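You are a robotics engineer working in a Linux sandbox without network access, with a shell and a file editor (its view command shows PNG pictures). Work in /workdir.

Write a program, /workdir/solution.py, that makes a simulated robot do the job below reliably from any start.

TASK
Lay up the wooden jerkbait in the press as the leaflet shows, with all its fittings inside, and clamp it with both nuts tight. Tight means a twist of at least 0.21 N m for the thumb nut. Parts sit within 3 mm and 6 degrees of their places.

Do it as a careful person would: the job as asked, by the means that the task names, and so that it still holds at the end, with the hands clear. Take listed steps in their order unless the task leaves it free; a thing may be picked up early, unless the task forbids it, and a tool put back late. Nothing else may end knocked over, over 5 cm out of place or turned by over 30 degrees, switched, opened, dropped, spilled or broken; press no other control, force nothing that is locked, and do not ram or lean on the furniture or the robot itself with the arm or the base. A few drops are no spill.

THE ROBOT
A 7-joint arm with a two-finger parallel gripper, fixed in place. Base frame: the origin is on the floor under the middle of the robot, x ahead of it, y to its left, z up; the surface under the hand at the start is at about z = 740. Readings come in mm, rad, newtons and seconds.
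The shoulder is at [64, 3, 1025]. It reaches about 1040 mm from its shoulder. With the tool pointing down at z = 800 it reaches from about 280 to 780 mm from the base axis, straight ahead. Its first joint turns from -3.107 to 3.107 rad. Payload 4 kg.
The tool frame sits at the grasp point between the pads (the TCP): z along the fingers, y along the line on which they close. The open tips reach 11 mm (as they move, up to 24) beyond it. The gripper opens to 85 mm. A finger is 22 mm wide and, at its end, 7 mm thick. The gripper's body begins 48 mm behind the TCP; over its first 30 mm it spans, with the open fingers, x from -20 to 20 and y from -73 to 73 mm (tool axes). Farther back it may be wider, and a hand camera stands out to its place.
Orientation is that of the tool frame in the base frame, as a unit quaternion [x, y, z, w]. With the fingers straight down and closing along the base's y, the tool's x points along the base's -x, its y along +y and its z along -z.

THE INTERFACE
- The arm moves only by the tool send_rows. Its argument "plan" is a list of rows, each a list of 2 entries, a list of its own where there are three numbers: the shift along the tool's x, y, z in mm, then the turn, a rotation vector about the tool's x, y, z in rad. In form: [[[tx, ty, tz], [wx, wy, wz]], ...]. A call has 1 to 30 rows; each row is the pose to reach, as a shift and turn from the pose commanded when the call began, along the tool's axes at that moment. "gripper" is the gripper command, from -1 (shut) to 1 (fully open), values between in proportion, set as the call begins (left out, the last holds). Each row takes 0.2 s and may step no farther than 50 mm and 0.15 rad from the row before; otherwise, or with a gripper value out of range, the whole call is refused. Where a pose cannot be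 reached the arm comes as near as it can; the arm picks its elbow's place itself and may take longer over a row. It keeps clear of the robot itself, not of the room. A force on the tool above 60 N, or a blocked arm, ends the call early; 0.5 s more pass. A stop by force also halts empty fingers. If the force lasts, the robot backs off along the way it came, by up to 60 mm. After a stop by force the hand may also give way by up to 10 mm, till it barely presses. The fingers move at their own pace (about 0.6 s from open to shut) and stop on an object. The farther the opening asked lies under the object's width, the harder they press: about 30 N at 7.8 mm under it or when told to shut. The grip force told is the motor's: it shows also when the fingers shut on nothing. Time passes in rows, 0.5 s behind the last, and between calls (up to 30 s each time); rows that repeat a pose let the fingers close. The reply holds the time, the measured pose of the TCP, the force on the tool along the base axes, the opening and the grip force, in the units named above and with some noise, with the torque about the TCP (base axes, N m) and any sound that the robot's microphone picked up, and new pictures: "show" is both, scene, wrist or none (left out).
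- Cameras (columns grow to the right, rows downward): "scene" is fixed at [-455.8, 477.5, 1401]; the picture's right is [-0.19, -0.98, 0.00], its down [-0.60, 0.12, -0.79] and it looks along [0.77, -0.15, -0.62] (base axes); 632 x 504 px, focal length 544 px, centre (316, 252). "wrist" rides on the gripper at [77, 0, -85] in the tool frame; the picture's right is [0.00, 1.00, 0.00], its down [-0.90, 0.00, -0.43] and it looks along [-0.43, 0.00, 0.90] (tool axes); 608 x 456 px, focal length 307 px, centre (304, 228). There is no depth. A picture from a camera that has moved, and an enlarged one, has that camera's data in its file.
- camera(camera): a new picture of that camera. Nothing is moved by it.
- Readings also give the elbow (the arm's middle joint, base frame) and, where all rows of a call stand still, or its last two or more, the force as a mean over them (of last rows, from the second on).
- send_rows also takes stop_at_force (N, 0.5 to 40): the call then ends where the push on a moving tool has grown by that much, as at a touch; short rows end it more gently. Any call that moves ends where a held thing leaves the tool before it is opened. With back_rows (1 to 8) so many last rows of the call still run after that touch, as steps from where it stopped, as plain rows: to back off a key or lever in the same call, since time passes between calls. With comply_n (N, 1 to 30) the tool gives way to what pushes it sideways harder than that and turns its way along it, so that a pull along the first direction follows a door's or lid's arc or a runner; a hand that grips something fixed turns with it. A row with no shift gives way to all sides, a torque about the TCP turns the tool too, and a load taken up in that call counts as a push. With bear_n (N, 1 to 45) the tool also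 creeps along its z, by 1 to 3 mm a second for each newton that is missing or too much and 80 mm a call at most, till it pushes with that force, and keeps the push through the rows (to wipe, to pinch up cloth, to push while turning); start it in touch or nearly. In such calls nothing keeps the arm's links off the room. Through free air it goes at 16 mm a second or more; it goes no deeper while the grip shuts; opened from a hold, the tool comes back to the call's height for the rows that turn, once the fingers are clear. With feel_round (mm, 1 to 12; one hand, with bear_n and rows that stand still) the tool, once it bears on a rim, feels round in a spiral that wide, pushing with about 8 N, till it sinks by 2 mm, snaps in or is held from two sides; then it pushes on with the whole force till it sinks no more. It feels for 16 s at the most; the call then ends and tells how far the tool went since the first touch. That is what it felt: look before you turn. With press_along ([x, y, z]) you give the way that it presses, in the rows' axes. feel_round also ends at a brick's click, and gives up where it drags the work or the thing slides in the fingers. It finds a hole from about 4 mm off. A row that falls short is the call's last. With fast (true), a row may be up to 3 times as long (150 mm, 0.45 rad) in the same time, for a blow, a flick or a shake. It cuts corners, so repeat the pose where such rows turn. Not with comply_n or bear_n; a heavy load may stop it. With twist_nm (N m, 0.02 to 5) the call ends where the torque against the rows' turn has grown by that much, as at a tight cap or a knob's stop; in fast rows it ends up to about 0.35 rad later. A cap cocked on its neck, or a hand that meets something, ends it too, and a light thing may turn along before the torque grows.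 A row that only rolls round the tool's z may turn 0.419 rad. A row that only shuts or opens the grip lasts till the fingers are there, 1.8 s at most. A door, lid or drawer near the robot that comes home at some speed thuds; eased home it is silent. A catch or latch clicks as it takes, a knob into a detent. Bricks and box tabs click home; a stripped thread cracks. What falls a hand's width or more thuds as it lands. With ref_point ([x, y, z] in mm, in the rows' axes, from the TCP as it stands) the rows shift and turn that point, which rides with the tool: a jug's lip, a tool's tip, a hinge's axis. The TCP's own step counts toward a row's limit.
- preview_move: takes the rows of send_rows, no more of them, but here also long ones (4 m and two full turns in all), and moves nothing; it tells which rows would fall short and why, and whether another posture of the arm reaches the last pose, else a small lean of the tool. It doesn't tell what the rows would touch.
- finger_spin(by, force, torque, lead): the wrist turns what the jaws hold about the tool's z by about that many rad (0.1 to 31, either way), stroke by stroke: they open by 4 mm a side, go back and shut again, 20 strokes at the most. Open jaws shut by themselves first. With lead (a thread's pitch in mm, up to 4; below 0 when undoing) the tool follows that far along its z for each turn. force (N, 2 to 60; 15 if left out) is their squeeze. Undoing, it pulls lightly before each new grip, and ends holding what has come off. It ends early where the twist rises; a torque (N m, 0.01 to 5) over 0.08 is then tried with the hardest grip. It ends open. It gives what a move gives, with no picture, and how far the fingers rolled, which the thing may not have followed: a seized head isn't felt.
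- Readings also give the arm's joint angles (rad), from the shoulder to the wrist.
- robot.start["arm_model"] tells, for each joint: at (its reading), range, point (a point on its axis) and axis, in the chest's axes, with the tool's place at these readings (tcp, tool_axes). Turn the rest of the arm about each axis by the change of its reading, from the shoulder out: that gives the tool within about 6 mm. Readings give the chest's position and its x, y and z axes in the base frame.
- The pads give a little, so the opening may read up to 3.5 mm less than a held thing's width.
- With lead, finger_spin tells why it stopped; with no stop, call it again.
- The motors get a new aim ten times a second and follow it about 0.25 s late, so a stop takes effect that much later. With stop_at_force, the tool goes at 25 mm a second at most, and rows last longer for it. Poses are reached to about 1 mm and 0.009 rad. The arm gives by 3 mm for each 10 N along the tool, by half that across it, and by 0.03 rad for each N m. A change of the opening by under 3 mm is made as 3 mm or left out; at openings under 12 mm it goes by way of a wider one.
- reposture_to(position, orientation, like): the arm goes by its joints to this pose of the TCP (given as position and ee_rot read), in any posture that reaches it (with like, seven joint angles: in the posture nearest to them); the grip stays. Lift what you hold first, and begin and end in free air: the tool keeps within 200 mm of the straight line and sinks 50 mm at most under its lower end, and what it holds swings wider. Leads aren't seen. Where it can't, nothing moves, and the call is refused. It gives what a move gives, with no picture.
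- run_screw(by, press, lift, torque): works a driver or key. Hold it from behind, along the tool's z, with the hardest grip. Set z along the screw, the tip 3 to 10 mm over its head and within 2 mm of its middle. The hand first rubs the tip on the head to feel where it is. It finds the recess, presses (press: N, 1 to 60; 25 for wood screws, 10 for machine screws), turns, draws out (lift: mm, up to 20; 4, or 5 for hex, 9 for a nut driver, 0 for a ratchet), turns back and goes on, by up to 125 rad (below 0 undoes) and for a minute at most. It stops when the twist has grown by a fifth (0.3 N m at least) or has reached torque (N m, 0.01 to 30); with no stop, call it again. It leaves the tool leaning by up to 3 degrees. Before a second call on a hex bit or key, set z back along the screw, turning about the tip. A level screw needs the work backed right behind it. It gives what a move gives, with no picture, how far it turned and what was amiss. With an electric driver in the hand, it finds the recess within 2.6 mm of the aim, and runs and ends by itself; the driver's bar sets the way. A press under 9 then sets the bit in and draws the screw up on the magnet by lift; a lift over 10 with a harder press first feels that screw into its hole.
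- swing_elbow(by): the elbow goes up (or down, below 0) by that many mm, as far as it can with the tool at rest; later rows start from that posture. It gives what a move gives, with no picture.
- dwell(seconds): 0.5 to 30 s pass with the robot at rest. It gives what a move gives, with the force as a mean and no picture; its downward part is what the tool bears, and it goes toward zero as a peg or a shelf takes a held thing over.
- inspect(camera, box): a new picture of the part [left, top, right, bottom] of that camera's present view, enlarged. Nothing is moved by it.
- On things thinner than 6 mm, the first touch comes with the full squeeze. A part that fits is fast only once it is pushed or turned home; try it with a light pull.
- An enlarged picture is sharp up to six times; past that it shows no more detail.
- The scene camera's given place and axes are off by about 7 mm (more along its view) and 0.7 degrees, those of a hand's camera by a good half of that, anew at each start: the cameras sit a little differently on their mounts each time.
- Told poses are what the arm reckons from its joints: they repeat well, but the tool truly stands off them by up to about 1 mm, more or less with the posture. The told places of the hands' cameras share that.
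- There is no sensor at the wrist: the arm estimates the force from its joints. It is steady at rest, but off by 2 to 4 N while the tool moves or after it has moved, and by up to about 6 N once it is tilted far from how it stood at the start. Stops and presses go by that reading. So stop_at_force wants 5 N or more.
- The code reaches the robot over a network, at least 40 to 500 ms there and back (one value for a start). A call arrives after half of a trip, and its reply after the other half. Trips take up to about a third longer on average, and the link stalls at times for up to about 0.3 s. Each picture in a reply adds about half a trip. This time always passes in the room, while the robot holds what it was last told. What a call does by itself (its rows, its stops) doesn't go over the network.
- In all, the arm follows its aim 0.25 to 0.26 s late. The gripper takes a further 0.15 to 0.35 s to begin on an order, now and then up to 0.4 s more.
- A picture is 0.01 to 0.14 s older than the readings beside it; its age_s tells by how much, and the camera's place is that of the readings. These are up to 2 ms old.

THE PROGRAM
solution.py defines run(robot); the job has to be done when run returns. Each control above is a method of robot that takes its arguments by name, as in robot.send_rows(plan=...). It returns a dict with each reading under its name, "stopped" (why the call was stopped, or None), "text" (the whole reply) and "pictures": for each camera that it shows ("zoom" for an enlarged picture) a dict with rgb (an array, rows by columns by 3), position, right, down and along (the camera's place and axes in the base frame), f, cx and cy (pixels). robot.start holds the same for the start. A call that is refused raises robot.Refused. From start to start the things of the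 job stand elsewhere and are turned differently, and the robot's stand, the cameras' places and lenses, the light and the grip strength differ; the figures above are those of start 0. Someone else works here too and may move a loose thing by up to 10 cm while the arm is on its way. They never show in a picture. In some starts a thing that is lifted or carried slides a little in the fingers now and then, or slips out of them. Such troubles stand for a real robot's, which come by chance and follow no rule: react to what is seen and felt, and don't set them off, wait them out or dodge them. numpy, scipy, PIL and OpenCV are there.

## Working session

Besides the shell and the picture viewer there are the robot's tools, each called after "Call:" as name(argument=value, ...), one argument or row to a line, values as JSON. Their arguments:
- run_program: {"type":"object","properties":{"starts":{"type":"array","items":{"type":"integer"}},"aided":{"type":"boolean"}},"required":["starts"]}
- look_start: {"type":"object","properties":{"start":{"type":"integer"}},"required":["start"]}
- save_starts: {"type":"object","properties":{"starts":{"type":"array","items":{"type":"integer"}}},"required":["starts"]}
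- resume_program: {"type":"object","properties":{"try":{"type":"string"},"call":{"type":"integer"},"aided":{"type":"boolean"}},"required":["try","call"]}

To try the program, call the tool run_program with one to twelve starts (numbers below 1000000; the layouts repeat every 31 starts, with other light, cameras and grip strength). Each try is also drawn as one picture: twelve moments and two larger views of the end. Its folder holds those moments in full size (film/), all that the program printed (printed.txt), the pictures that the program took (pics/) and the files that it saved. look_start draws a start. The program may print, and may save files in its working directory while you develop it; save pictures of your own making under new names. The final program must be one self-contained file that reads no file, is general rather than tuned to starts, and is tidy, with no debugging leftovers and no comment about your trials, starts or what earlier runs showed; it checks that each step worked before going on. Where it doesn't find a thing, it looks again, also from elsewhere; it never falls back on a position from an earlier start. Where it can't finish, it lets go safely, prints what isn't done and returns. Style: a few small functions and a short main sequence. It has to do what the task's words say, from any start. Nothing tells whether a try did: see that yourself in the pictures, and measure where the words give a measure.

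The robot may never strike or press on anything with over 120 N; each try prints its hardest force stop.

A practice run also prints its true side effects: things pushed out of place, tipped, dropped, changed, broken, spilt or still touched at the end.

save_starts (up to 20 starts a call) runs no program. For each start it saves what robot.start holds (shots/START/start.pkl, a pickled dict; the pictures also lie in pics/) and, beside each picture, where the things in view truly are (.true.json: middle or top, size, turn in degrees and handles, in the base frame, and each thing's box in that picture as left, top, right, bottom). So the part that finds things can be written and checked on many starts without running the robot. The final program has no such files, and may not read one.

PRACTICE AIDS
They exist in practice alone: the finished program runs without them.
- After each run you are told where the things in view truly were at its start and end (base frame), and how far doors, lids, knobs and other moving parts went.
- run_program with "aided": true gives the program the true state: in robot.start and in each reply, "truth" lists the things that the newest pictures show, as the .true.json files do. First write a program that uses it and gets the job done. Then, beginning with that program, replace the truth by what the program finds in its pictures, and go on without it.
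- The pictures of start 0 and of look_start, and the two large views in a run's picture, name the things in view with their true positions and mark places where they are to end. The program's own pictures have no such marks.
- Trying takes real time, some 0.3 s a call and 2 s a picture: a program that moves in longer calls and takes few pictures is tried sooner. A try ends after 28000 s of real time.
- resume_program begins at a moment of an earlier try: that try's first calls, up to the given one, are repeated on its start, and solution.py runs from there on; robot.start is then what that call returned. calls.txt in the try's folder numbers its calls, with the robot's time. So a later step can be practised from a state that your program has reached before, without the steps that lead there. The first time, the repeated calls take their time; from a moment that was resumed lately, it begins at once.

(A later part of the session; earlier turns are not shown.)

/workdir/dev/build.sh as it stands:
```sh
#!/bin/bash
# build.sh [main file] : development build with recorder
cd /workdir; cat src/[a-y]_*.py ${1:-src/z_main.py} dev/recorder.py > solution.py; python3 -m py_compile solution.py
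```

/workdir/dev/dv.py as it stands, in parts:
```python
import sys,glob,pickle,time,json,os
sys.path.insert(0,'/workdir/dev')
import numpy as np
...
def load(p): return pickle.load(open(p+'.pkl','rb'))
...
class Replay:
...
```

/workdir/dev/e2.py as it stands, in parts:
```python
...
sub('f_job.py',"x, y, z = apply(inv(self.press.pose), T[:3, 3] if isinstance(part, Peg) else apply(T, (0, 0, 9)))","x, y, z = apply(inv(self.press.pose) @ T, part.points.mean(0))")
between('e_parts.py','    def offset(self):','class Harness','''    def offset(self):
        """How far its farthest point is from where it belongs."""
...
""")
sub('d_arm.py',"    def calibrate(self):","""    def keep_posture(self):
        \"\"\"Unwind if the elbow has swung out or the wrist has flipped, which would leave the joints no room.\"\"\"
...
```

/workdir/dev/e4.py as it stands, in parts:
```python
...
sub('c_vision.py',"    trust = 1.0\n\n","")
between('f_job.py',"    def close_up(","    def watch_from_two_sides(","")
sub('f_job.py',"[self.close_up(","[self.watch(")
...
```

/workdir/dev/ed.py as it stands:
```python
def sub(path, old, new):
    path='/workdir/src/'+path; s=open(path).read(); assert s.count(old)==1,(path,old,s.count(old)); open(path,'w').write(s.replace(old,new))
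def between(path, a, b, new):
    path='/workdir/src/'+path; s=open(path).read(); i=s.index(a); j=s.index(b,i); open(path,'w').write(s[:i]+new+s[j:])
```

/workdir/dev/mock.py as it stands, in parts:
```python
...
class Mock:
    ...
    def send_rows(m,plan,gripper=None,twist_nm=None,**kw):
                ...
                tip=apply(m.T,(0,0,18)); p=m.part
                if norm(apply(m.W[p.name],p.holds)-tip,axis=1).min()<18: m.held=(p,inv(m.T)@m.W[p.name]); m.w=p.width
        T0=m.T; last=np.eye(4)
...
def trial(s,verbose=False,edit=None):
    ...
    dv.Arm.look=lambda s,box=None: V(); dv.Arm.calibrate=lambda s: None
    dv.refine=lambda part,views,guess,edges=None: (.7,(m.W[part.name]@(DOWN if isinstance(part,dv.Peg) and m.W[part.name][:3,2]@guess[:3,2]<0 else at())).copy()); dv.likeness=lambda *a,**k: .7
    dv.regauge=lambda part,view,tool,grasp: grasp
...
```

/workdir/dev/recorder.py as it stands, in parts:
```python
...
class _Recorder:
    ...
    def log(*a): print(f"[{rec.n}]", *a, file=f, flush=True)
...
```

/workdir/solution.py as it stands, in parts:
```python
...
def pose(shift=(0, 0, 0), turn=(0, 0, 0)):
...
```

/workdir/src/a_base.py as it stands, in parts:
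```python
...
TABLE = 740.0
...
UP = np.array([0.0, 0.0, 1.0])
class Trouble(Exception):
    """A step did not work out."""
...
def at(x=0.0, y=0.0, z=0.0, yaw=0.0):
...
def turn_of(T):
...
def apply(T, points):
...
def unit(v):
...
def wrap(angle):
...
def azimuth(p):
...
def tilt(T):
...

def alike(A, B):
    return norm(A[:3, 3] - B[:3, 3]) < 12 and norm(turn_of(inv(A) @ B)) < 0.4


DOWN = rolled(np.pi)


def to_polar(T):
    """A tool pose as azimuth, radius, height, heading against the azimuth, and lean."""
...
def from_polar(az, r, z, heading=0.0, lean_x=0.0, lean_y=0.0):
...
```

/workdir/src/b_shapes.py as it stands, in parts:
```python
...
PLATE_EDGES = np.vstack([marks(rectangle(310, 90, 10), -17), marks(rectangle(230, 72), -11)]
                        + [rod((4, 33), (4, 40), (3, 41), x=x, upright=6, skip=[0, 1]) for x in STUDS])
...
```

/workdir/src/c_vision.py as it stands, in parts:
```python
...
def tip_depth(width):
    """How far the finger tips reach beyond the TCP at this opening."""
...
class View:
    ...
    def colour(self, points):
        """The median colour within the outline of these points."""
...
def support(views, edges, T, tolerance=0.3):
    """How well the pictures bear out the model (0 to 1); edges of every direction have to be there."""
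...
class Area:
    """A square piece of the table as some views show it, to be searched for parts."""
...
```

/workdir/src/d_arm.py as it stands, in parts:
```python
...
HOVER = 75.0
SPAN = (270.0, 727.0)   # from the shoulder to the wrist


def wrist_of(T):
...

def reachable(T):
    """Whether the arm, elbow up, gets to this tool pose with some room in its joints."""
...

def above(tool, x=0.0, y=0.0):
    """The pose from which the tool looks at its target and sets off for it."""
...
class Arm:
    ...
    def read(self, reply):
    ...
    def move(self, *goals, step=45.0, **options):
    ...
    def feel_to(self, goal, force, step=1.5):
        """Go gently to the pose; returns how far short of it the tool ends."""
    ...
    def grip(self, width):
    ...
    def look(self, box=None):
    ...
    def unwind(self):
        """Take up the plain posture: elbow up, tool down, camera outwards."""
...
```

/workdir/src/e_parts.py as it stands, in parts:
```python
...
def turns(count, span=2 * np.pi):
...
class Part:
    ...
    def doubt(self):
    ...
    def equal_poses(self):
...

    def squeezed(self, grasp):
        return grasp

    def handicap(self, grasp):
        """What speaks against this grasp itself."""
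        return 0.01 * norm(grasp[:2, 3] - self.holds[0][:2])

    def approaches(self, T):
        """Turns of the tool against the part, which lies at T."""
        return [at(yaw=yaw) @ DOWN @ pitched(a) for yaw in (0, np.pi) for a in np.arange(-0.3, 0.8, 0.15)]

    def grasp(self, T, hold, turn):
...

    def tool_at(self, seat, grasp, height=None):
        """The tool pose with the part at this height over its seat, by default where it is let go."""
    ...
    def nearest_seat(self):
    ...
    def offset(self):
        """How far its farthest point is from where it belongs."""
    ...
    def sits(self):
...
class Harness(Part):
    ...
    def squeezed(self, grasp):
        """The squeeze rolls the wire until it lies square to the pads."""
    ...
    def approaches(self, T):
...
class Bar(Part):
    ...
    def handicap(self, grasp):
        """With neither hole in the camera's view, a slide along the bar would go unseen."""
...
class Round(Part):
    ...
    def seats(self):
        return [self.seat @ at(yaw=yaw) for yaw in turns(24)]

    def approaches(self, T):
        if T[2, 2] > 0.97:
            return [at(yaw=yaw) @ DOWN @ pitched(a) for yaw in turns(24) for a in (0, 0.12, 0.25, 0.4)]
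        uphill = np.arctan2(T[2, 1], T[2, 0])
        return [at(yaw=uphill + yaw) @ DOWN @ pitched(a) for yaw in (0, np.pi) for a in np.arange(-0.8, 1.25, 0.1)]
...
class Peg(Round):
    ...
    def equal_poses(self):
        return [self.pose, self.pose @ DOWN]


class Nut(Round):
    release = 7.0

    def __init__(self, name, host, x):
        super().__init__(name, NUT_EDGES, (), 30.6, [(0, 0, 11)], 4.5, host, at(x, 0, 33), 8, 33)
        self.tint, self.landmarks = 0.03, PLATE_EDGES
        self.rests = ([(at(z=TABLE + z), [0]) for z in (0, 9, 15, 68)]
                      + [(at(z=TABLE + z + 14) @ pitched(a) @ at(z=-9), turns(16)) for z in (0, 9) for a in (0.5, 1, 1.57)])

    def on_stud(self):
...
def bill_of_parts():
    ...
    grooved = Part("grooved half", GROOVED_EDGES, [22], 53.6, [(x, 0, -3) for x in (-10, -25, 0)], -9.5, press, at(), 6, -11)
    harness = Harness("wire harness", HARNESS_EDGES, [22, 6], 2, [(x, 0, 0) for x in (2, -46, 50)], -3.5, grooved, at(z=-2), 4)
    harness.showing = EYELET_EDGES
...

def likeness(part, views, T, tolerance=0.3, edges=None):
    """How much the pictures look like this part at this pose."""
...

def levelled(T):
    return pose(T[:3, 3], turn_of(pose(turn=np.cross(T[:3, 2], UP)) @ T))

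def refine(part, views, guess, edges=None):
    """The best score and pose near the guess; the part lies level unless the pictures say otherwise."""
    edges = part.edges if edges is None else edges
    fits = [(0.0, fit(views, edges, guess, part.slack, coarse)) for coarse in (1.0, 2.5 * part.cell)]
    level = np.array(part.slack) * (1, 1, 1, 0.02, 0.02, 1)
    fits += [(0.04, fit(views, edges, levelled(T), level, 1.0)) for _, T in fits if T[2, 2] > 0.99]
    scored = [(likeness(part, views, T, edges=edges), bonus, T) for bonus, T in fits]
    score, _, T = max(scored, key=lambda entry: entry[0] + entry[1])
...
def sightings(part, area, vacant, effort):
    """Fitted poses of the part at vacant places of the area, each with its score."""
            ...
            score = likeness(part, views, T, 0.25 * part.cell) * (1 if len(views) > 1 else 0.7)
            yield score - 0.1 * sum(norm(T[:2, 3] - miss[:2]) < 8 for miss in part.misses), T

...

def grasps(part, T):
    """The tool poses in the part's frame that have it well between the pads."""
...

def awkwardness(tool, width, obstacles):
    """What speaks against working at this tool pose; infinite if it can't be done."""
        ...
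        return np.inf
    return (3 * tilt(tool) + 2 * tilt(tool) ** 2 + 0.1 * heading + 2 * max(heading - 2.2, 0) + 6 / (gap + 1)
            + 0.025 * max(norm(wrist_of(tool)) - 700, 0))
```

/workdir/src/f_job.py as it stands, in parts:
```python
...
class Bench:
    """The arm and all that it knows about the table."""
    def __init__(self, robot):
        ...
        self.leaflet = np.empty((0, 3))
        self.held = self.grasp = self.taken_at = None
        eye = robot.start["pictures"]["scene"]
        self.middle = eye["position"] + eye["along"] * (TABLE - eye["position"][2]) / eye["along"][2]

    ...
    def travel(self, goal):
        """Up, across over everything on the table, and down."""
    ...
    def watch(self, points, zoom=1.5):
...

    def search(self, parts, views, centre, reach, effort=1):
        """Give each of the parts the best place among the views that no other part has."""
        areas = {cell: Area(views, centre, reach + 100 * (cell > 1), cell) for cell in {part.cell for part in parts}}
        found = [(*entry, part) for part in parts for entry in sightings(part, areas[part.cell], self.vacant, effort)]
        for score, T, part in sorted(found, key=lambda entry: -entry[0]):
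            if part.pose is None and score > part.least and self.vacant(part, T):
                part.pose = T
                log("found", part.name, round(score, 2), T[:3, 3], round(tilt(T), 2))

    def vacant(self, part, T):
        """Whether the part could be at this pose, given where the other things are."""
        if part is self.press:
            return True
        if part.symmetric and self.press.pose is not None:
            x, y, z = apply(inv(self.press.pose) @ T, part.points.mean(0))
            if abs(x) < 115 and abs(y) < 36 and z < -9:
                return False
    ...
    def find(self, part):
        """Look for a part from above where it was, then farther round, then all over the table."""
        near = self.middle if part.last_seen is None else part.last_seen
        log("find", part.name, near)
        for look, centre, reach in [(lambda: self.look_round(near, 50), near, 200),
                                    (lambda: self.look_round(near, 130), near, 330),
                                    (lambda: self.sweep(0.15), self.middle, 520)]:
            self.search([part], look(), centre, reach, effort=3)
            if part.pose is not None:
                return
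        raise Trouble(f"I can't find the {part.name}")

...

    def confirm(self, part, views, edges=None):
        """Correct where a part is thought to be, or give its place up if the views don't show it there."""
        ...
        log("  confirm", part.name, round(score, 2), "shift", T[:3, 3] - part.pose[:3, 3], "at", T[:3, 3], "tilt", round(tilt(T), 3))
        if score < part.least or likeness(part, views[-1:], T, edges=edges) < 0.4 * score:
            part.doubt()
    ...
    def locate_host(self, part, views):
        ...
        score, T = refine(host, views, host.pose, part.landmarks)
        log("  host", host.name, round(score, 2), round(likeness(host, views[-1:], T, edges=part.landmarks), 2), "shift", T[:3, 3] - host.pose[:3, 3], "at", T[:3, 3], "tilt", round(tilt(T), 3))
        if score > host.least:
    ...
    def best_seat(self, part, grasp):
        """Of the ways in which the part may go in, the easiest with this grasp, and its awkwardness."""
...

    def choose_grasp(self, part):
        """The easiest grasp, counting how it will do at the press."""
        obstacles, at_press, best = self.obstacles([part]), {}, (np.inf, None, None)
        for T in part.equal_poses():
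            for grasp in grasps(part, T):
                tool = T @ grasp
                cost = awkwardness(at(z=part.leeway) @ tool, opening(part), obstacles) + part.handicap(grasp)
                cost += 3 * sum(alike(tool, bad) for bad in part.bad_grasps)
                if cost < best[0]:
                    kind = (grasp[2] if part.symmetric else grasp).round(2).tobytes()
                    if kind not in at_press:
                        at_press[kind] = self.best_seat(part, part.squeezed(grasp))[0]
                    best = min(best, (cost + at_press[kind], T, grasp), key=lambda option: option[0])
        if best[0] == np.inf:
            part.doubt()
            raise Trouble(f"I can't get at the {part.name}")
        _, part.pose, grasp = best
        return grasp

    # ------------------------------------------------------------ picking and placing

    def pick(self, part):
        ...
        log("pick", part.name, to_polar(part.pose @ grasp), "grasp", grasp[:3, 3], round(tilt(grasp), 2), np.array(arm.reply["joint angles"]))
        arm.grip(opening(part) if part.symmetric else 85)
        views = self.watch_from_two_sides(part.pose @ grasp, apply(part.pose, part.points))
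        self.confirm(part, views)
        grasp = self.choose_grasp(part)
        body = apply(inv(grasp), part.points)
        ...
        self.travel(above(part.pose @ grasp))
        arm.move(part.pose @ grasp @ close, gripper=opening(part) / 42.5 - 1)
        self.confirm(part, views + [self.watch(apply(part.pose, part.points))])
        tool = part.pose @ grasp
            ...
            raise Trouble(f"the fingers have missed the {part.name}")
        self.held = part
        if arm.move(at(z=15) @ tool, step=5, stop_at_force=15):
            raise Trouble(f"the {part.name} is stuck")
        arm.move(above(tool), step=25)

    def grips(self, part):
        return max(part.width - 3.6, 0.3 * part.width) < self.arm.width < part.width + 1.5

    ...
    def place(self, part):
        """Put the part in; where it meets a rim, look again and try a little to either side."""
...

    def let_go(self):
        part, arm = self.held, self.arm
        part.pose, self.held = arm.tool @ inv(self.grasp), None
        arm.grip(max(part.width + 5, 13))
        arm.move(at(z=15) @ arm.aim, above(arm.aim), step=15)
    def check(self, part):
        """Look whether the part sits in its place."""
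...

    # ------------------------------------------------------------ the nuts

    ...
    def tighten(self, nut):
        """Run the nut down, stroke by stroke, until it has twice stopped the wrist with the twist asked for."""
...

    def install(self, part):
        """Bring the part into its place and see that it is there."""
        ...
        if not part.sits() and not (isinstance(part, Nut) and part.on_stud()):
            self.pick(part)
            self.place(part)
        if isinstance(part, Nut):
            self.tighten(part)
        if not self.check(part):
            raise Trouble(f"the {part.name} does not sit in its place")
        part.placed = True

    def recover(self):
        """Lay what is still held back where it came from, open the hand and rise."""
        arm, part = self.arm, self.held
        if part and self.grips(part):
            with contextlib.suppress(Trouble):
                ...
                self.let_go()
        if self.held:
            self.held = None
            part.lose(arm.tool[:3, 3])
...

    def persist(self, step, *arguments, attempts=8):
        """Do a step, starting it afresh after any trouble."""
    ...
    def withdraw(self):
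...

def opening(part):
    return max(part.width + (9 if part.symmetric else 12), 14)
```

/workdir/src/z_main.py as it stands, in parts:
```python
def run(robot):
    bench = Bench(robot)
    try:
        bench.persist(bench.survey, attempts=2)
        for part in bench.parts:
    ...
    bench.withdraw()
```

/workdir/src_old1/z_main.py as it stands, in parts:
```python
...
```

```bash
cd /workdir && rm -rf src_old1 && cp -r src src_old3 && cat > /tmp/e1.py <<'EOF'
import sys; sys.path.insert(0,'/workdir/dev')
from ed import *
# ---- reach
between('d_arm.py','def reachable(T):','def above(','''def wrist_bend(T):
    """The angle between the forearm and the tool when the elbow is up."""
    wrist = wrist_of(T)
    span = norm(wrist)
    out = (UPPER_ARM ** 2 - FOREARM ** 2 + span ** 2) / (2 * span)
    elbow = out * unit(wrist) + np.sqrt(UPPER_ARM ** 2 - out ** 2) * unit(UP - unit(wrist) * wrist[2] / span)
    return np.arccos(np.clip(unit(wrist - elbow) @ T[:3, 2], -1, 1))


def reachable(T):
    """Whether the arm gets to this tool pose with some room in its joints."""
    return SPAN[0] < norm(wrist_of(T)) < SPAN[1] and abs(to_polar(T)[3]) < 2.85 and wrist_bend(T) < BEND


def within_reach(T):
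    """The pose shifted level until the arm spans it and the wrist bends far enough."""
    wrist = wrist_of(T)
    level = np.sqrt(np.clip(norm(wrist), *SPAN) ** 2 - wrist[2] ** 2)
    T = at(*(level * unit(wrist[:2]) - wrist[:2])) @ T
    for _ in range(10 * (wrist_bend(T) > BEND)):
        T = at(*(80 * min(BEND - wrist_bend(T), 0) * unit(wrist[:2]))) @ T
    return T


def path(start, goal, step=45.0):
    """Poses from start to goal on an arc round the robot, turning the way that the wrist allows."""
    a, b = to_polar(start), to_polar(goal)
    b[0] = a[0] + wrap(b[0] - a[0])
    count = int(abs(b[3] - a[3])) + 1
    while count < 300:
        poses = np.array([within_reach(from_polar(*p)) for p in np.linspace(a, b, count + 1)])
        steps = inv(poses[:-1]) @ poses[1:]
        longest = max(max(norm(T[:3, 3]) / step, norm(turn_of(T)) / 0.135) for T in steps)
        if longest <= 1:
            return list(poses[1:])
        count = max(int(count * longest), count + 1)
    raise Trouble("I find no way for the arm")


''')
sub('d_arm.py','SPAN = (270.0, 727.0)   # from the shoulder to the wrist\n','UPPER_ARM, FOREARM = 420.8, 314.3\nSPAN = (270.0, 727.0)   # from the shoulder to the wrist\nBEND = 1.98             # of the wrist, at most\n')
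between('a_base.py','def alike(','DOWN =','''def alike(A, B):
    """Whether two tool poses put the finger tips in much the same places."""
    return norm(apply(A - B, (0, 0, 20))) < 9 and abs(A[:3, 1] @ B[:3, 1]) > 0.92


''')
# ---- parts
sub('e_parts.py','''    def squeezed(self, grasp):
        return grasp

''','''    def squeezed(self, grasp):
        return grasp

    def span(self, grasp):
        """Its width between the fingers."""
        return self.width

    def opening(self, grasp):
        return self.span(grasp) + 12

''')
sub('e_parts.py','''    def tool_at(self, seat''','''    def grasps(self, T):
        """The tool poses in the part's frame that have it well between the pads."""
        for hold, turn in itertools.product(self.holds, self.approaches(T)):
            grasp = self.grasp(T, hold, turn)
            if (T @ grasp)[2, 2] < -0.4 and apply(inv(grasp), hold)[2] < tip_depth(self.width) - 0.5:
                yield grasp

    def tool_at(self, seat''')
between('e_parts.py','def grasps(part, T):','def awkwardness','')
sub('e_parts.py','''        return [self.seat @ at(yaw=yaw) for yaw in turns(24)]

''','''        return [self.seat @ at(yaw=yaw) for yaw in turns(24)]

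    def opening(self, grasp):
        return self.span(grasp) + (9 if tilt(self.pose) < 0.25 else 6)

''')
sub('e_parts.py','''        return [self.pose, self.pose @ DOWN]
''','''        return [self.pose, self.pose @ DOWN]

    def span(self, grasp):
        return 20.0 if abs(grasp[2, 1]) > 0.7 else self.width

    def grasps(self, T):
        """One that has rolled against something can still be taken by its ends."""
        yield from super().grasps(T)
        r, heading = self.width / 2, np.arctan2(T[1, 2], T[0, 2])
        for yaw, x in itertools.product((-np.pi / 2, np.pi / 2), (r - 12.5, 12.5 - r)) if abs(T[2, 2]) < 0.2 else ():
            yield inv(T) @ at(*T[:3, 3], heading + yaw) @ DOWN @ at(x, 0, r - 0.7 - tip_depth(20))
''')
sub('e_parts.py','        self.tint, self.landmarks = 0.03, PLATE_EDGES\n','        self.landmarks = PLATE_EDGES\n')
sub('e_parts.py','-3.5, grooved, at(z=-2), 4)','-3.5, grooved, at(z=-2), 4, 0.6)')
between('e_parts.py','def likeness(','def levelled','''def likeness(part, views, T, tolerance):
    """How much the pictures look like this part at this pose, by its edges and its colour."""
    score = support(views, part.edges, T, tolerance)
    if part.tint is not None and score > 0.25:
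        colours = [colour for colour in (view.colour(apply(T, part.points / 2)) for view in views) if colour is not None]
        errors = [abs(np.log(red / green) - part.tint) for red, green, _ in colours or [(1, 1, 1)]]
        score -= max(np.quantile(errors, 0.3) - 0.1 - 0.15 * part.tint, 0)
    return score


''')
sub('e_parts.py','''def refine(part, views, guess, edges=None):
    """The best score and pose near the guess; the part lies level unless the pictures say otherwise."""
    edges = part.edges if edges is None else edges
''','''def refine(part, views, guess, edges):
    """The best score and pose near the guess; the part lies level unless the pictures say otherwise."""
''')
sub('e_parts.py','scored = [(likeness(part, views, T, edges=edges), bonus, T)','scored = [(support(views, edges, T), bonus, T)')
sub('e_parts.py','''    return (3 * tilt(tool) + 2 * tilt(tool) ** 2 + 0.1 * heading + 2 * max(heading - 2.2, 0) + 6 / (gap + 1)
            + 0.025 * max(norm(wrist_of(tool)) - 700, 0))''','''    stretch = max(norm(wrist_of(tool)) - 700, 0) + norm(within_reach(above(tool)) - above(tool))
    return 3 * tilt(tool) + 2 * tilt(tool) ** 2 + 0.1 * heading + 2 * max(heading - 2.2, 0) + 6 / (gap + 1) + stretch / 40''')
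sub('e_parts.py','''yield score - 0.1 * sum(norm(T[:2, 3] - miss[:2]) < 8 for miss in part.misses), T''','''yield score - 0.1 * sum(norm(T[:2, 3] - miss[:2]) < 8 for miss in part.misses), T, part''')
# ---- job
between('f_job.py','    def search(self','    def vacant','''    def search(self, parts, views, centre, reach, effort=1):
        """Look for the parts in these views; returns all sightings."""
        areas = {cell: Area(views, centre, reach + 100 * (cell > 1), cell) for cell in {part.cell for part in parts}}
        found = [entry for part in parts for entry in sightings(part, areas[part.cell], self.vacant, effort)]
        self.assign(found)
        return found

    def assign(self, found, lenience=0.0):
        """Give each part its best sighting at a place that no other part has."""
        for score, T, part in sorted(found, key=lambda entry: -entry[0]):
            if part.pose is None and score > part.least - lenience and self.vacant(part, T):
                part.pose = T
                log("found", part.name, round(score, 2), T[:3, 3], round(tilt(T), 2))

''')
sub('f_job.py','''            return True
        if part.symmetric and''','''            return True
        if apply(T, part.points)[:, 2].min() < TABLE - 4:
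            return False
        if part.symmetric and''')
sub('f_job.py','''        log("find", part.name, near)
''','''        found = []
        log("find", part.name, near)
''')
sub('f_job.py','''            self.search([part], look(), centre, reach, effort=3)
            if part.pose is not None:
                return
        raise Trouble(f"I can't find the {part.name}")''','''            found += self.search([part], look(), centre, reach, effort=3)
            if part.pose is not None:
                return
        self.assign(found, lenience=part.least - 0.3)
        if part.pose is None:
            raise Trouble(f"I can't find the {part.name}")''')
sub('f_job.py','''    def confirm(self, part, views, edges=None):''','''    def confirm(self, part, views, edges):''')
sub('f_job.py','likeness(part, views[-1:], T, edges=edges) < 0.4 * score','support(views[-1:], edges, T) < 0.4 * score')
sub('f_job.py','round(likeness(host, views[-1:], T, edges=part.landmarks), 2)','round(support(views[-1:], part.landmarks, T), 2)')
sub('f_job.py','        self.confirm(part, views)\n','        self.confirm(part, views, part.edges)\n')
sub('f_job.py','self.confirm(part, views + [self.watch(apply(part.pose, part.points))])','self.confirm(part, views + [self.watch(apply(part.pose, part.points))], part.edges)')
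between('f_job.py','    def choose_grasp','    # ------------------------------------------------------------ picking','''    def choose_grasp(self, part):
        """The easiest grasp, counting how it will do at the press; a fallen part may be set aside first."""
        obstacles, at_press, best = self.obstacles([part, isinstance(part, Harness) and part.host]), {}, (np.inf, None)
        detour = 11 if part.symmetric and tilt(part.pose) > 1.3 else np.inf
        for T in part.equal_poses():
            for grasp in part.grasps(T):
                tool = T @ grasp
                cost = awkwardness(at(z=part.leeway) @ tool, part.opening(grasp), obstacles) + part.handicap(grasp)
                cost += 3 * sum(alike(tool, bad) for bad in part.bad_grasps)
                if cost < best[0]:
                    kind = (grasp[2] if part.symmetric else grasp).round(2).tobytes()
                    if kind not in at_press:
                        at_press[kind] = min(self.best_seat(part, part.squeezed(grasp))[0], detour)
                    best = min(best, (cost + at_press[kind], (T, grasp)), key=lambda option: option[0])
        if best[0] == np.inf:
            part.doubt()
            raise Trouble(f"I can't get at the {part.name}")
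        part.pose, grasp = best[1]
        return grasp

''')
sub('f_job.py','arm.grip(opening(part) if part.symmetric else 85)','arm.grip(part.opening(grasp) if part.symmetric else 85)')
sub('f_job.py','gripper=opening(part) / 42.5 - 1)','gripper=part.opening(grasp) / 42.5 - 1)')
sub('f_job.py','''        return max(part.width - 3.6, 0.3 * part.width) < self.arm.width < part.width + 1.5''','''        width = part.span(self.grasp)
        return max(width - 3.6, 0.3 * width) < self.arm.width < width + 1.5''')
sub('f_job.py','arm.grip(max(part.width + 5, 13))','arm.grip(max(part.span(self.grasp) + 5, 13))')
s=open('/workdir/src/f_job.py').read(); s=s[:s.index('\n\ndef opening(part)')]+'\n\n'; open('/workdir/src/f_job.py','w').write(s)
sub('f_job.py','''        self.held = part
''','''        self.held = part
        if self.clear_spot is None:
            self.clear_spot = apply(part.pose, (0, 0, -17))
''')
sub('f_job.py','''        self.held = self.grasp = self.taken_at = None
''','''        self.held = self.grasp = self.taken_at = None
        self.clear_spot = None      # where the first half has lain
''')
sub('f_job.py','''    def let_go(self):''','''    def set_down(self, tool):
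        arm = self.arm
        arm.move(at(z=25) @ arm.aim, step=10)
        self.travel(above(tool))
        arm.move(at(z=15) @ tool)
        arm.feel_to(tool, 8)
        self.let_go()

    def set_aside(self):
        """Lay the held part where there is room to take it anew."""
        spot, tool = self.clear_spot, self.taken_at
        height = -apply(at(*-tool[:3, 3]) @ tool @ inv(self.grasp), self.held.points)[:, 2].min()
        axis = (tool @ inv(self.grasp))[:3, 2]
        goals = [at(*spot, azimuth(spot) - np.arctan2(axis[1], axis[0]) + yaw) @ at(*height * UP - tool[:3, 3]) @ tool
                 for yaw in turns(4)]
        self.set_down(min(goals, key=lambda T: awkwardness(T, 30, self.obstacles([self.held]))))

    def let_go(self):''')
sub('f_job.py','''    # ------------------------------------------------------------ the nuts''','''    def coax(self, harness):
        """Stroke a wire that lies beside its grooves into them with the finger tips; True if it then sits."""
        if harness.offset() > 10 or harness is not self.last_held:
            return False
        arm, seat = self.arm, harness.nearest_seat()
        turned = min((seat @ at(2, yaw=yaw) @ DOWN for yaw in (0, np.pi)), key=lambda T: abs(to_polar(T)[3]))
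        tool = at(z=1.6 + tip_depth(13)) @ turned
        arm.grip(13)
        self.travel(above(tool))
        arm.move(at(z=8) @ tool)
        arm.feel_to(tool, 6)
        for x, y in [(0, 9), (0, -9), (0, 0), (-24, 0), (24, 0), (0, 0), (0, 9), (0, -9), (0, 0)]:
            arm.move(tool @ at(x, y), step=4, stop_at_force=12)
        arm.move(above(tool), step=15)
        return self.check(harness)

    # ------------------------------------------------------------ the nuts''')
sub('f_job.py',' or harness is not self.last_held','')
sub('f_job.py','''            self.pick(part)
            self.place(part)
''','''            self.pick(part)
            if part.symmetric and self.best_seat(part, self.grasp)[0] == np.inf:
                self.set_aside()
                self.pick(part)
            self.place(part)
''')
sub('f_job.py','''        if not self.check(part):
''','''        if not (self.check(part) or isinstance(part, Harness) and self.coax(part)):
''')
between('f_job.py','''        if part and self.grips(part):''','''        if self.held:
            self.held = None''','''        for _ in range(2):
            if self.held and self.grips(part):
                part.bad_grasps.append(self.taken_at)
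                try:
                    self.set_down(self.taken_at)
                except Trouble:
                    arm.unwind()
''')
sub('f_job.py','attempts=8','attempts=12')
EOF
python3 /tmp/e1.py && sed -i 's/dv.refine=lambda part,views,guess,edges=None/dv.support=lambda *a,**k: .7; dv.refine=lambda part,views,guess,edges=None/' dev/mock.py && sed -i 's/m.w=p.width/m.w=p.span(inv(m.W[p.name])@m.T)/' dev/mock.py && (cd dev && time python3 mock.py 0 5 19 2>&1 | tail)
```

```text
0 ++++++++++++ calls 398 t 816 {}
5 ++++++++++++ calls 398 t 807 {('hand', 'head dowel'): -0.2, ('unreach', 'tail dowel'): -724.4}
19 ++++++++++++ calls 399 t 817 {('hand', 'tail dowel'): -0.8}
real	0m48.440s
user	0m42.743s
sys	0m5.520s
```

```bash
cd /workdir && cat > /tmp/e2.py <<'EOF'
import sys; sys.path.insert(0,'/workdir/dev')
from ed import *
between('f_job.py','        spot, tool = self.clear_spot','    def let_go','''        part, obstacles = self.held, self.obstacles([self.held])
        foot = np.r_[part.pose[:2, 3], apply(part.pose, part.points)[:, 2].min()]
        goals = [at(*self.clear_spot, yaw) @ at(*-foot) @ self.taken_at for yaw in turns(12)]
        self.set_down(min(goals, key=lambda T: awkwardness(T, 30, obstacles)))

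''')
EOF
python3 /tmp/e2.py
cat > dev/state.py <<'EOF'
"""state.py run call srcdir : dump the Bench state at this call of a run"""
import sys,glob,pickle
sys.path.insert(0,'/workdir/dev')
import dv
from dv import *
run,call,src=sys.argv[1],int(sys.argv[2]),sys.argv[3]
G={}; exec(''.join(open(f).read() for f in sorted(glob.glob(f'/workdir/{src}/*.py'))),G); G['log']=lambda *a:None
rp=Replay(run,call); box={}; init=G['Bench'].__init__
def grab(self,r): box['b']=self; init(self,r)
G['Bench'].__init__=grab
spot={}; pick=G['Bench'].pick
def pk(self,part): spot.setdefault('s',apply(part.pose,(0,0,-17))); pick(self,part)
G['Bench'].pick=pk
try: G['run'](rp)
except rp.End as e: print(e)
b=box['b']
pickle.dump(dict(start=rp.start,mount=b.arm.mount,leaflet=b.leaflet,spot=spot.get('s'),parts=[(p.pose,p.last_seen,p.placed) for p in [b.press]+b.parts]),open(f'/workdir/dev/state_{run}_{call}.pkl','wb'))
print([(p.name,p.placed,p.pose is not None) for p in b.parts])
EOF
cat > dev/m_resume.py <<'EOF'
def restore(robot, name):
    import pickle
    S = pickle.load(open(f"/workdir/dev/state_{name}.pkl", "rb"))
    robot.start = dict(robot.dwell(seconds=0.5), pictures=S["start"]["pictures"])
    bench = Bench(robot)
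    bench.arm.mount, bench.leaflet, bench.clear_spot = S["mount"], S["leaflet"], S["spot"]
    for p, (a, b, c) in zip([bench.press] + bench.parts, S["parts"]):
        p.pose, p.last_seen, p.placed = a, b, c
    return bench

def run(robot):
    bench = restore(robot, NAME)
    for part in [p for p in bench.parts if not p.placed][:COUNT]:
        bench.persist(bench.install, part)
    bench.withdraw()
EOF
cd dev && python3 state.py 018_start50 171 src_old3; python3 state.py 018_start39 104 src_old3; cd ..; diff <(cat src_old3/[a-y]*.py src_old3/z_main.py dev/recorder.py) solution.py; sed -n '168,173p' runs/018_start50/calls.txt | cut -c1-150; sed -n '102,107p' runs/018_start39/calls.txt | cut -c1-150
```

```text
end
[('grooved half', True, True), ('wire harness', True, True), ('medium weight', False, True), ('large weight', False, True), ('small weight', False, True), ('rattle', False, True), ('head dowel', False, True), ('tail dowel', False, False), ('plain half', False, True), ('clamp bar', False, True), ('head nut', False, True), ('tail nut', False, True)]
end
[('grooved half', True, True), ('wire harness', False, True), ('medium weight', False, True), ('large weight', False, True), ('small weight', False, True), ('rattle', False, True), ('head dowel', False, True), ('tail dowel', False, True), ('plain half', False, True), ('clamp bar', False, True), ('head nut', False, True), ('tail nut', False, True)]
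1084c1084
<         self.grasp = part.squeezed(regauge(part, view, arm.tool, self.grasp))
---
>         self.grasp = regauge(part, view, arm.tool, self.grasp)
168 198.8 s inspect
169 198.9 s inspect
170 199.1 s inspect
171 199.2 s inspect
172 202.3 s send_rows
173 206.5 s send_rows
102 138.9 s send_rows
103 140.1 s send_rows
104 141.4 s send_rows
105 143.5 s send_rows
106 145.4 s send_rows
107 145.6 s inspect
```

```bash
cd /workdir && cat > /tmp/e3.py <<'EOF'
import sys; sys.path.insert(0,'/workdir/dev')
from ed import *
between('f_job.py','    def install(self','    def recover','''    def finish(self, part):
        """Do what is left to do for a part that is at its place; True if it then sits."""
        sits = self.check(part)
        if isinstance(part, Nut) and part.on_stud():
            self.tighten(part)
        elif isinstance(part, Harness) and not sits and part.offset() < 10:
            self.coax(part)
        else:
            return sits
        return self.check(part)

    def install(self, part):
        """Bring the part into its place and see that it is there."""
        if part.pose is None:
            self.find(part)
        for _ in range(3):
            part.placed = part.offset() < 15 and self.finish(part)
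            if part.placed:
                return
            self.pick(part)
            if part.symmetric and self.best_seat(part, self.grasp)[0] == np.inf:
                self.set_aside()
            else:
                self.place(part)
        raise Trouble(f"the {part.name} does not sit in its place")

''')
sub('f_job.py','''with the finger tips; True if it then sits."""
        if harness.offset() > 10:
            return False
''','''with the finger tips."""
''')
sub('f_job.py','''step=15)
        return self.check(harness)
''','''step=15)
''')
EOF
python3 /tmp/e3.py; (echo 'NAME, COUNT = "018_start39_104", 1'; cat dev/m_resume.py) > /tmp/m.py; dev/build.sh /tmp/m.py
```

```text
(no output)
```

Call:
resume_program(
  try="018_start39",
  call=105,
  aided=true,
)

```text
start 39: the program ran to its end; ended at 182 s after 24 calls; force stops 0; side effects: none; picture: runs/019_start39/film.png
truly, at the start (base frame, mm): glue press middle [367.0, 458.0, 777.0], turned -112.0 degrees; grooved lure half middle [141.0, 576.0, 757.0], turned -41.0 degrees; wire harness middle [242.0, 690.0, 762.0], turned -41.0 degrees; large lead weight middle [536.0, 216.0, 759.0], turned -148.0 degrees; medium lead weight middle [628.0, 216.0, 759.0], turned 76.0 degrees; small lead weight middle [695.0, 163.0, 759.0], turned 67.0 degrees; red rattle middle [669.0, 176.0, 759.0], turned -139.0 degrees; beech dowel middle [649.0, 248.0, 759.0], turned 173.0 degrees; beech dowel middle [642.0, 288.0, 759.0], turned 86.0 degrees; plain lure half middle [194.0, 636.0, 757.0], turned -41.0 degrees; clamp bar middle [756.0, 161.0, 763.0], turned 53.0 degrees; thumb nut middle [595.0, 269.0, 757.0], turned 85.0 degrees; thumb nut middle [707.0, 232.0, 757.0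], turned -141.0 degrees; jerkbait board middle [197.0, 639.0, 750.0], turned -41.0 degrees
truly, at the end (base frame, mm): glue press middle [367.0, 458.0, 777.0], turned -112.0 degrees; grooved lure half middle [368.0, 457.0, 763.0], turned -112.0 degrees; wire harness middle [351.0, 464.0, 770.0], turned -112.0 degrees; large lead weight middle [536.0, 216.0, 759.0], turned -148.0 degrees; medium lead weight middle [628.0, 216.0, 759.0], turned 76.0 degrees; small lead weight middle [695.0, 163.0, 759.0], turned 67.0 degrees; red rattle middle [669.0, 176.0, 759.0], turned -139.0 degrees; beech dowel middle [649.0, 248.0, 759.0], turned 173.0 degrees; plain lure half middle [194.0, 636.0, 757.0], turned -41.0 degrees; clamp bar middle [756.0, 161.0, 763.0], turned 53.0 degrees; thumb nut middle [595.0, 269.0, 757.0], turned 85.0 degrees; thumb nut middle [707.0, 232.0, 757.0], turned -141.0 degrees; jerkbait board middle [197.0, 639.0, 750.0], turned -41.0 degrees
calls 24 cpu 1
```

```bash
cd /workdir && cat runs/019_start39/log.txt; cd dev; python3 -c "
from dv import *
import pickle
f=open('/workdir/runs/019_start39/rec.pkl','rb'); pickle.load(f); i=0
while True:
    try: n,k,r=pickle.load(f)
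    except EOFError: break
    i+=1
    if n=='send_rows': print(i,np.array(r['position']),r['force'],(r['stopped'] or '')[:40])
"
```

```text
[5]   host grooved half 0.74 0.72 shift [-1.6   0.83  0.25] at [365.5  457.8  771.88] tilt 0.0
[5]   confirm wire harness 0.8 shift [ 0.15  0.36 -3.48] at [367.51 457.41 772.44] tilt 0.091
[5] CHECK wire harness 5.55 [-0.39  2.01  2.56]
[9]   feel None short 0.57 [-1.1, -1.4, 1.3]
[23]   host grooved half 0.75 0.72 shift [ 1.48 -0.35  0.12] at [366.98 457.45 772.  ] tilt 0.001
[23]   confirm wire harness 0.78 shift [-0.57  0.4  -0.08] at [366.42 457.84 769.92] tilt 0.001
[23] CHECK wire harness 0.73 [-0.16 -0.67 -0.08]
2 [287.  454.6 870.8] [-3.1, -2.7, -1.6] 
4 [395.4 381.4 869.6] [-2.4, -2.0, -1.7] 
6 [395.2 381.6 869.8] [-2.4, -2.0, -2.1] 
7 [365.3 455.9 870.3] [-1.5, -2.1, -0.5] 
8 [364.7 456.1 803.2] [-1.4, -1.6, -0.4] 
9 [365.  456.5 796.1] [-1.1, -1.4, 1.3] 
10 [372.6 452.7 796.1] [-4.0, -1.2, 2.6] 
11 [358.2 458.9 796. ] [1.1, -4.2, 4.0] 
12 [364.6 456.9 795.9] [-4.3, -2.4, 4.5] 
13 [355.9 433.4 796.4] [-2.5, 0.3, 0.6] 
14 [373.3 477.7 796.1] [-3.4, -3.2, 4.2] 
15 [365.  456.5 795.9] [-0.8, 1.2, 1.8] 
16 [372.8 452.7 796.3] [-3.9, 0.1, 2.8] 
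17 [357.9 458.6 796. ] [0.9, -4.8, 3.9] 
18 [363.8 456.5 796. ] [-3.5, -1.3, 3.2] 
19 [365.  455.7 870.9] [-2.6, -1.4, -2.2] 
20 [393.9 383.7 870.9] [-0.9, -1.4, 0.6] 
22 [285.5 455.9 870.3] [-0.6, -2.8, -1.8] 
24 [ 251.5  385.  1020.7] [-2.9, -1.8, -0.5] 
```

```bash
cd /workdir && (echo 'NAME, COUNT = "018_start50_171", 6'; cat dev/m_resume.py) > /tmp/m.py; dev/build.sh /tmp/m.py
```

```text
(no output)
```

Call:
resume_program(
  try="018_start50",
  call=171,
  aided=true,
)

```text
start 50: the program ran to its end; ended at 643 s after 351 calls; force stops 0; side effects: none; picture: runs/020_start50/film.png
truly, at the start (base frame, mm): glue press middle [381.0, 325.0, 777.0], turned 146.0 degrees; grooved lure half middle [81.0, 479.0, 757.0], turned -47.0 degrees; wire harness middle [193.0, 582.0, 762.0], turned -47.0 degrees; large lead weight middle [492.0, 133.0, 759.0], turned 57.0 degrees; medium lead weight middle [639.0, 197.0, 759.0], turned 175.0 degrees; small lead weight middle [615.0, 124.0, 759.0], turned -62.0 degrees; red rattle middle [570.0, 186.0, 759.0], turned -105.0 degrees; beech dowel middle [739.0, 116.0, 759.0], turned -39.0 degrees; beech dowel middle [572.0, -17.0, 758.0], turned -82.0 degrees; plain lure half middle [139.0, 533.0, 757.0], turned -47.0 degrees; clamp bar middle [680.0, 23.0, 763.0], turned 40.0 degrees; thumb nut middle [601.0, 226.0, 757.0], turned -6.0 degrees; thumb nut middle [683.0, 155.0, 757.0], turned 41.0 degrees; weights board middle [622.0, 92.0, 747.0], turned -50.0 degrees
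truly, at the end (base frame, mm): glue press middle [381.0, 325.0, 777.0], turned 146.0 degrees; grooved lure half middle [381.0, 325.0, 763.0], turned 146.0 degrees; wire harness middle [390.0, 340.0, 770.0], turned 146.0 degrees; large lead weight middle [398.0, 330.0, 774.0], turned 83.0 degrees; medium lead weight middle [427.0, 310.0, 774.0], turned -21.0 degrees; red rattle middle [380.0, 309.0, 774.0], turned -94.0 degrees; beech dowel middle [569.0, -20.0, 756.0], turned -69.0 degrees; plain lure half middle [139.0, 533.0, 757.0], turned -47.0 degrees; clamp bar middle [680.0, 23.0, 763.0], turned 40.0 degrees; thumb nut middle [683.0, 155.0, 757.0], turned 41.0 degrees; weights board middle [622.0, 92.0, 747.0], turned -50.0 degrees
Traceback (most recent call last):
  File "solution.py", line 1313, in persist
    return step(*arguments)
  File "solution.py", line 1283, in install
    self.pick(part)
    ~~~~~~~~~^^^^^^
  File "solution.py", line 1101, in pick
    raise Trouble(f"the fingers don't get down beside the {part.name}")
<run_path>.Trouble: the fingers don't get down beside the tail dowel
calls 351 cpu 33
```

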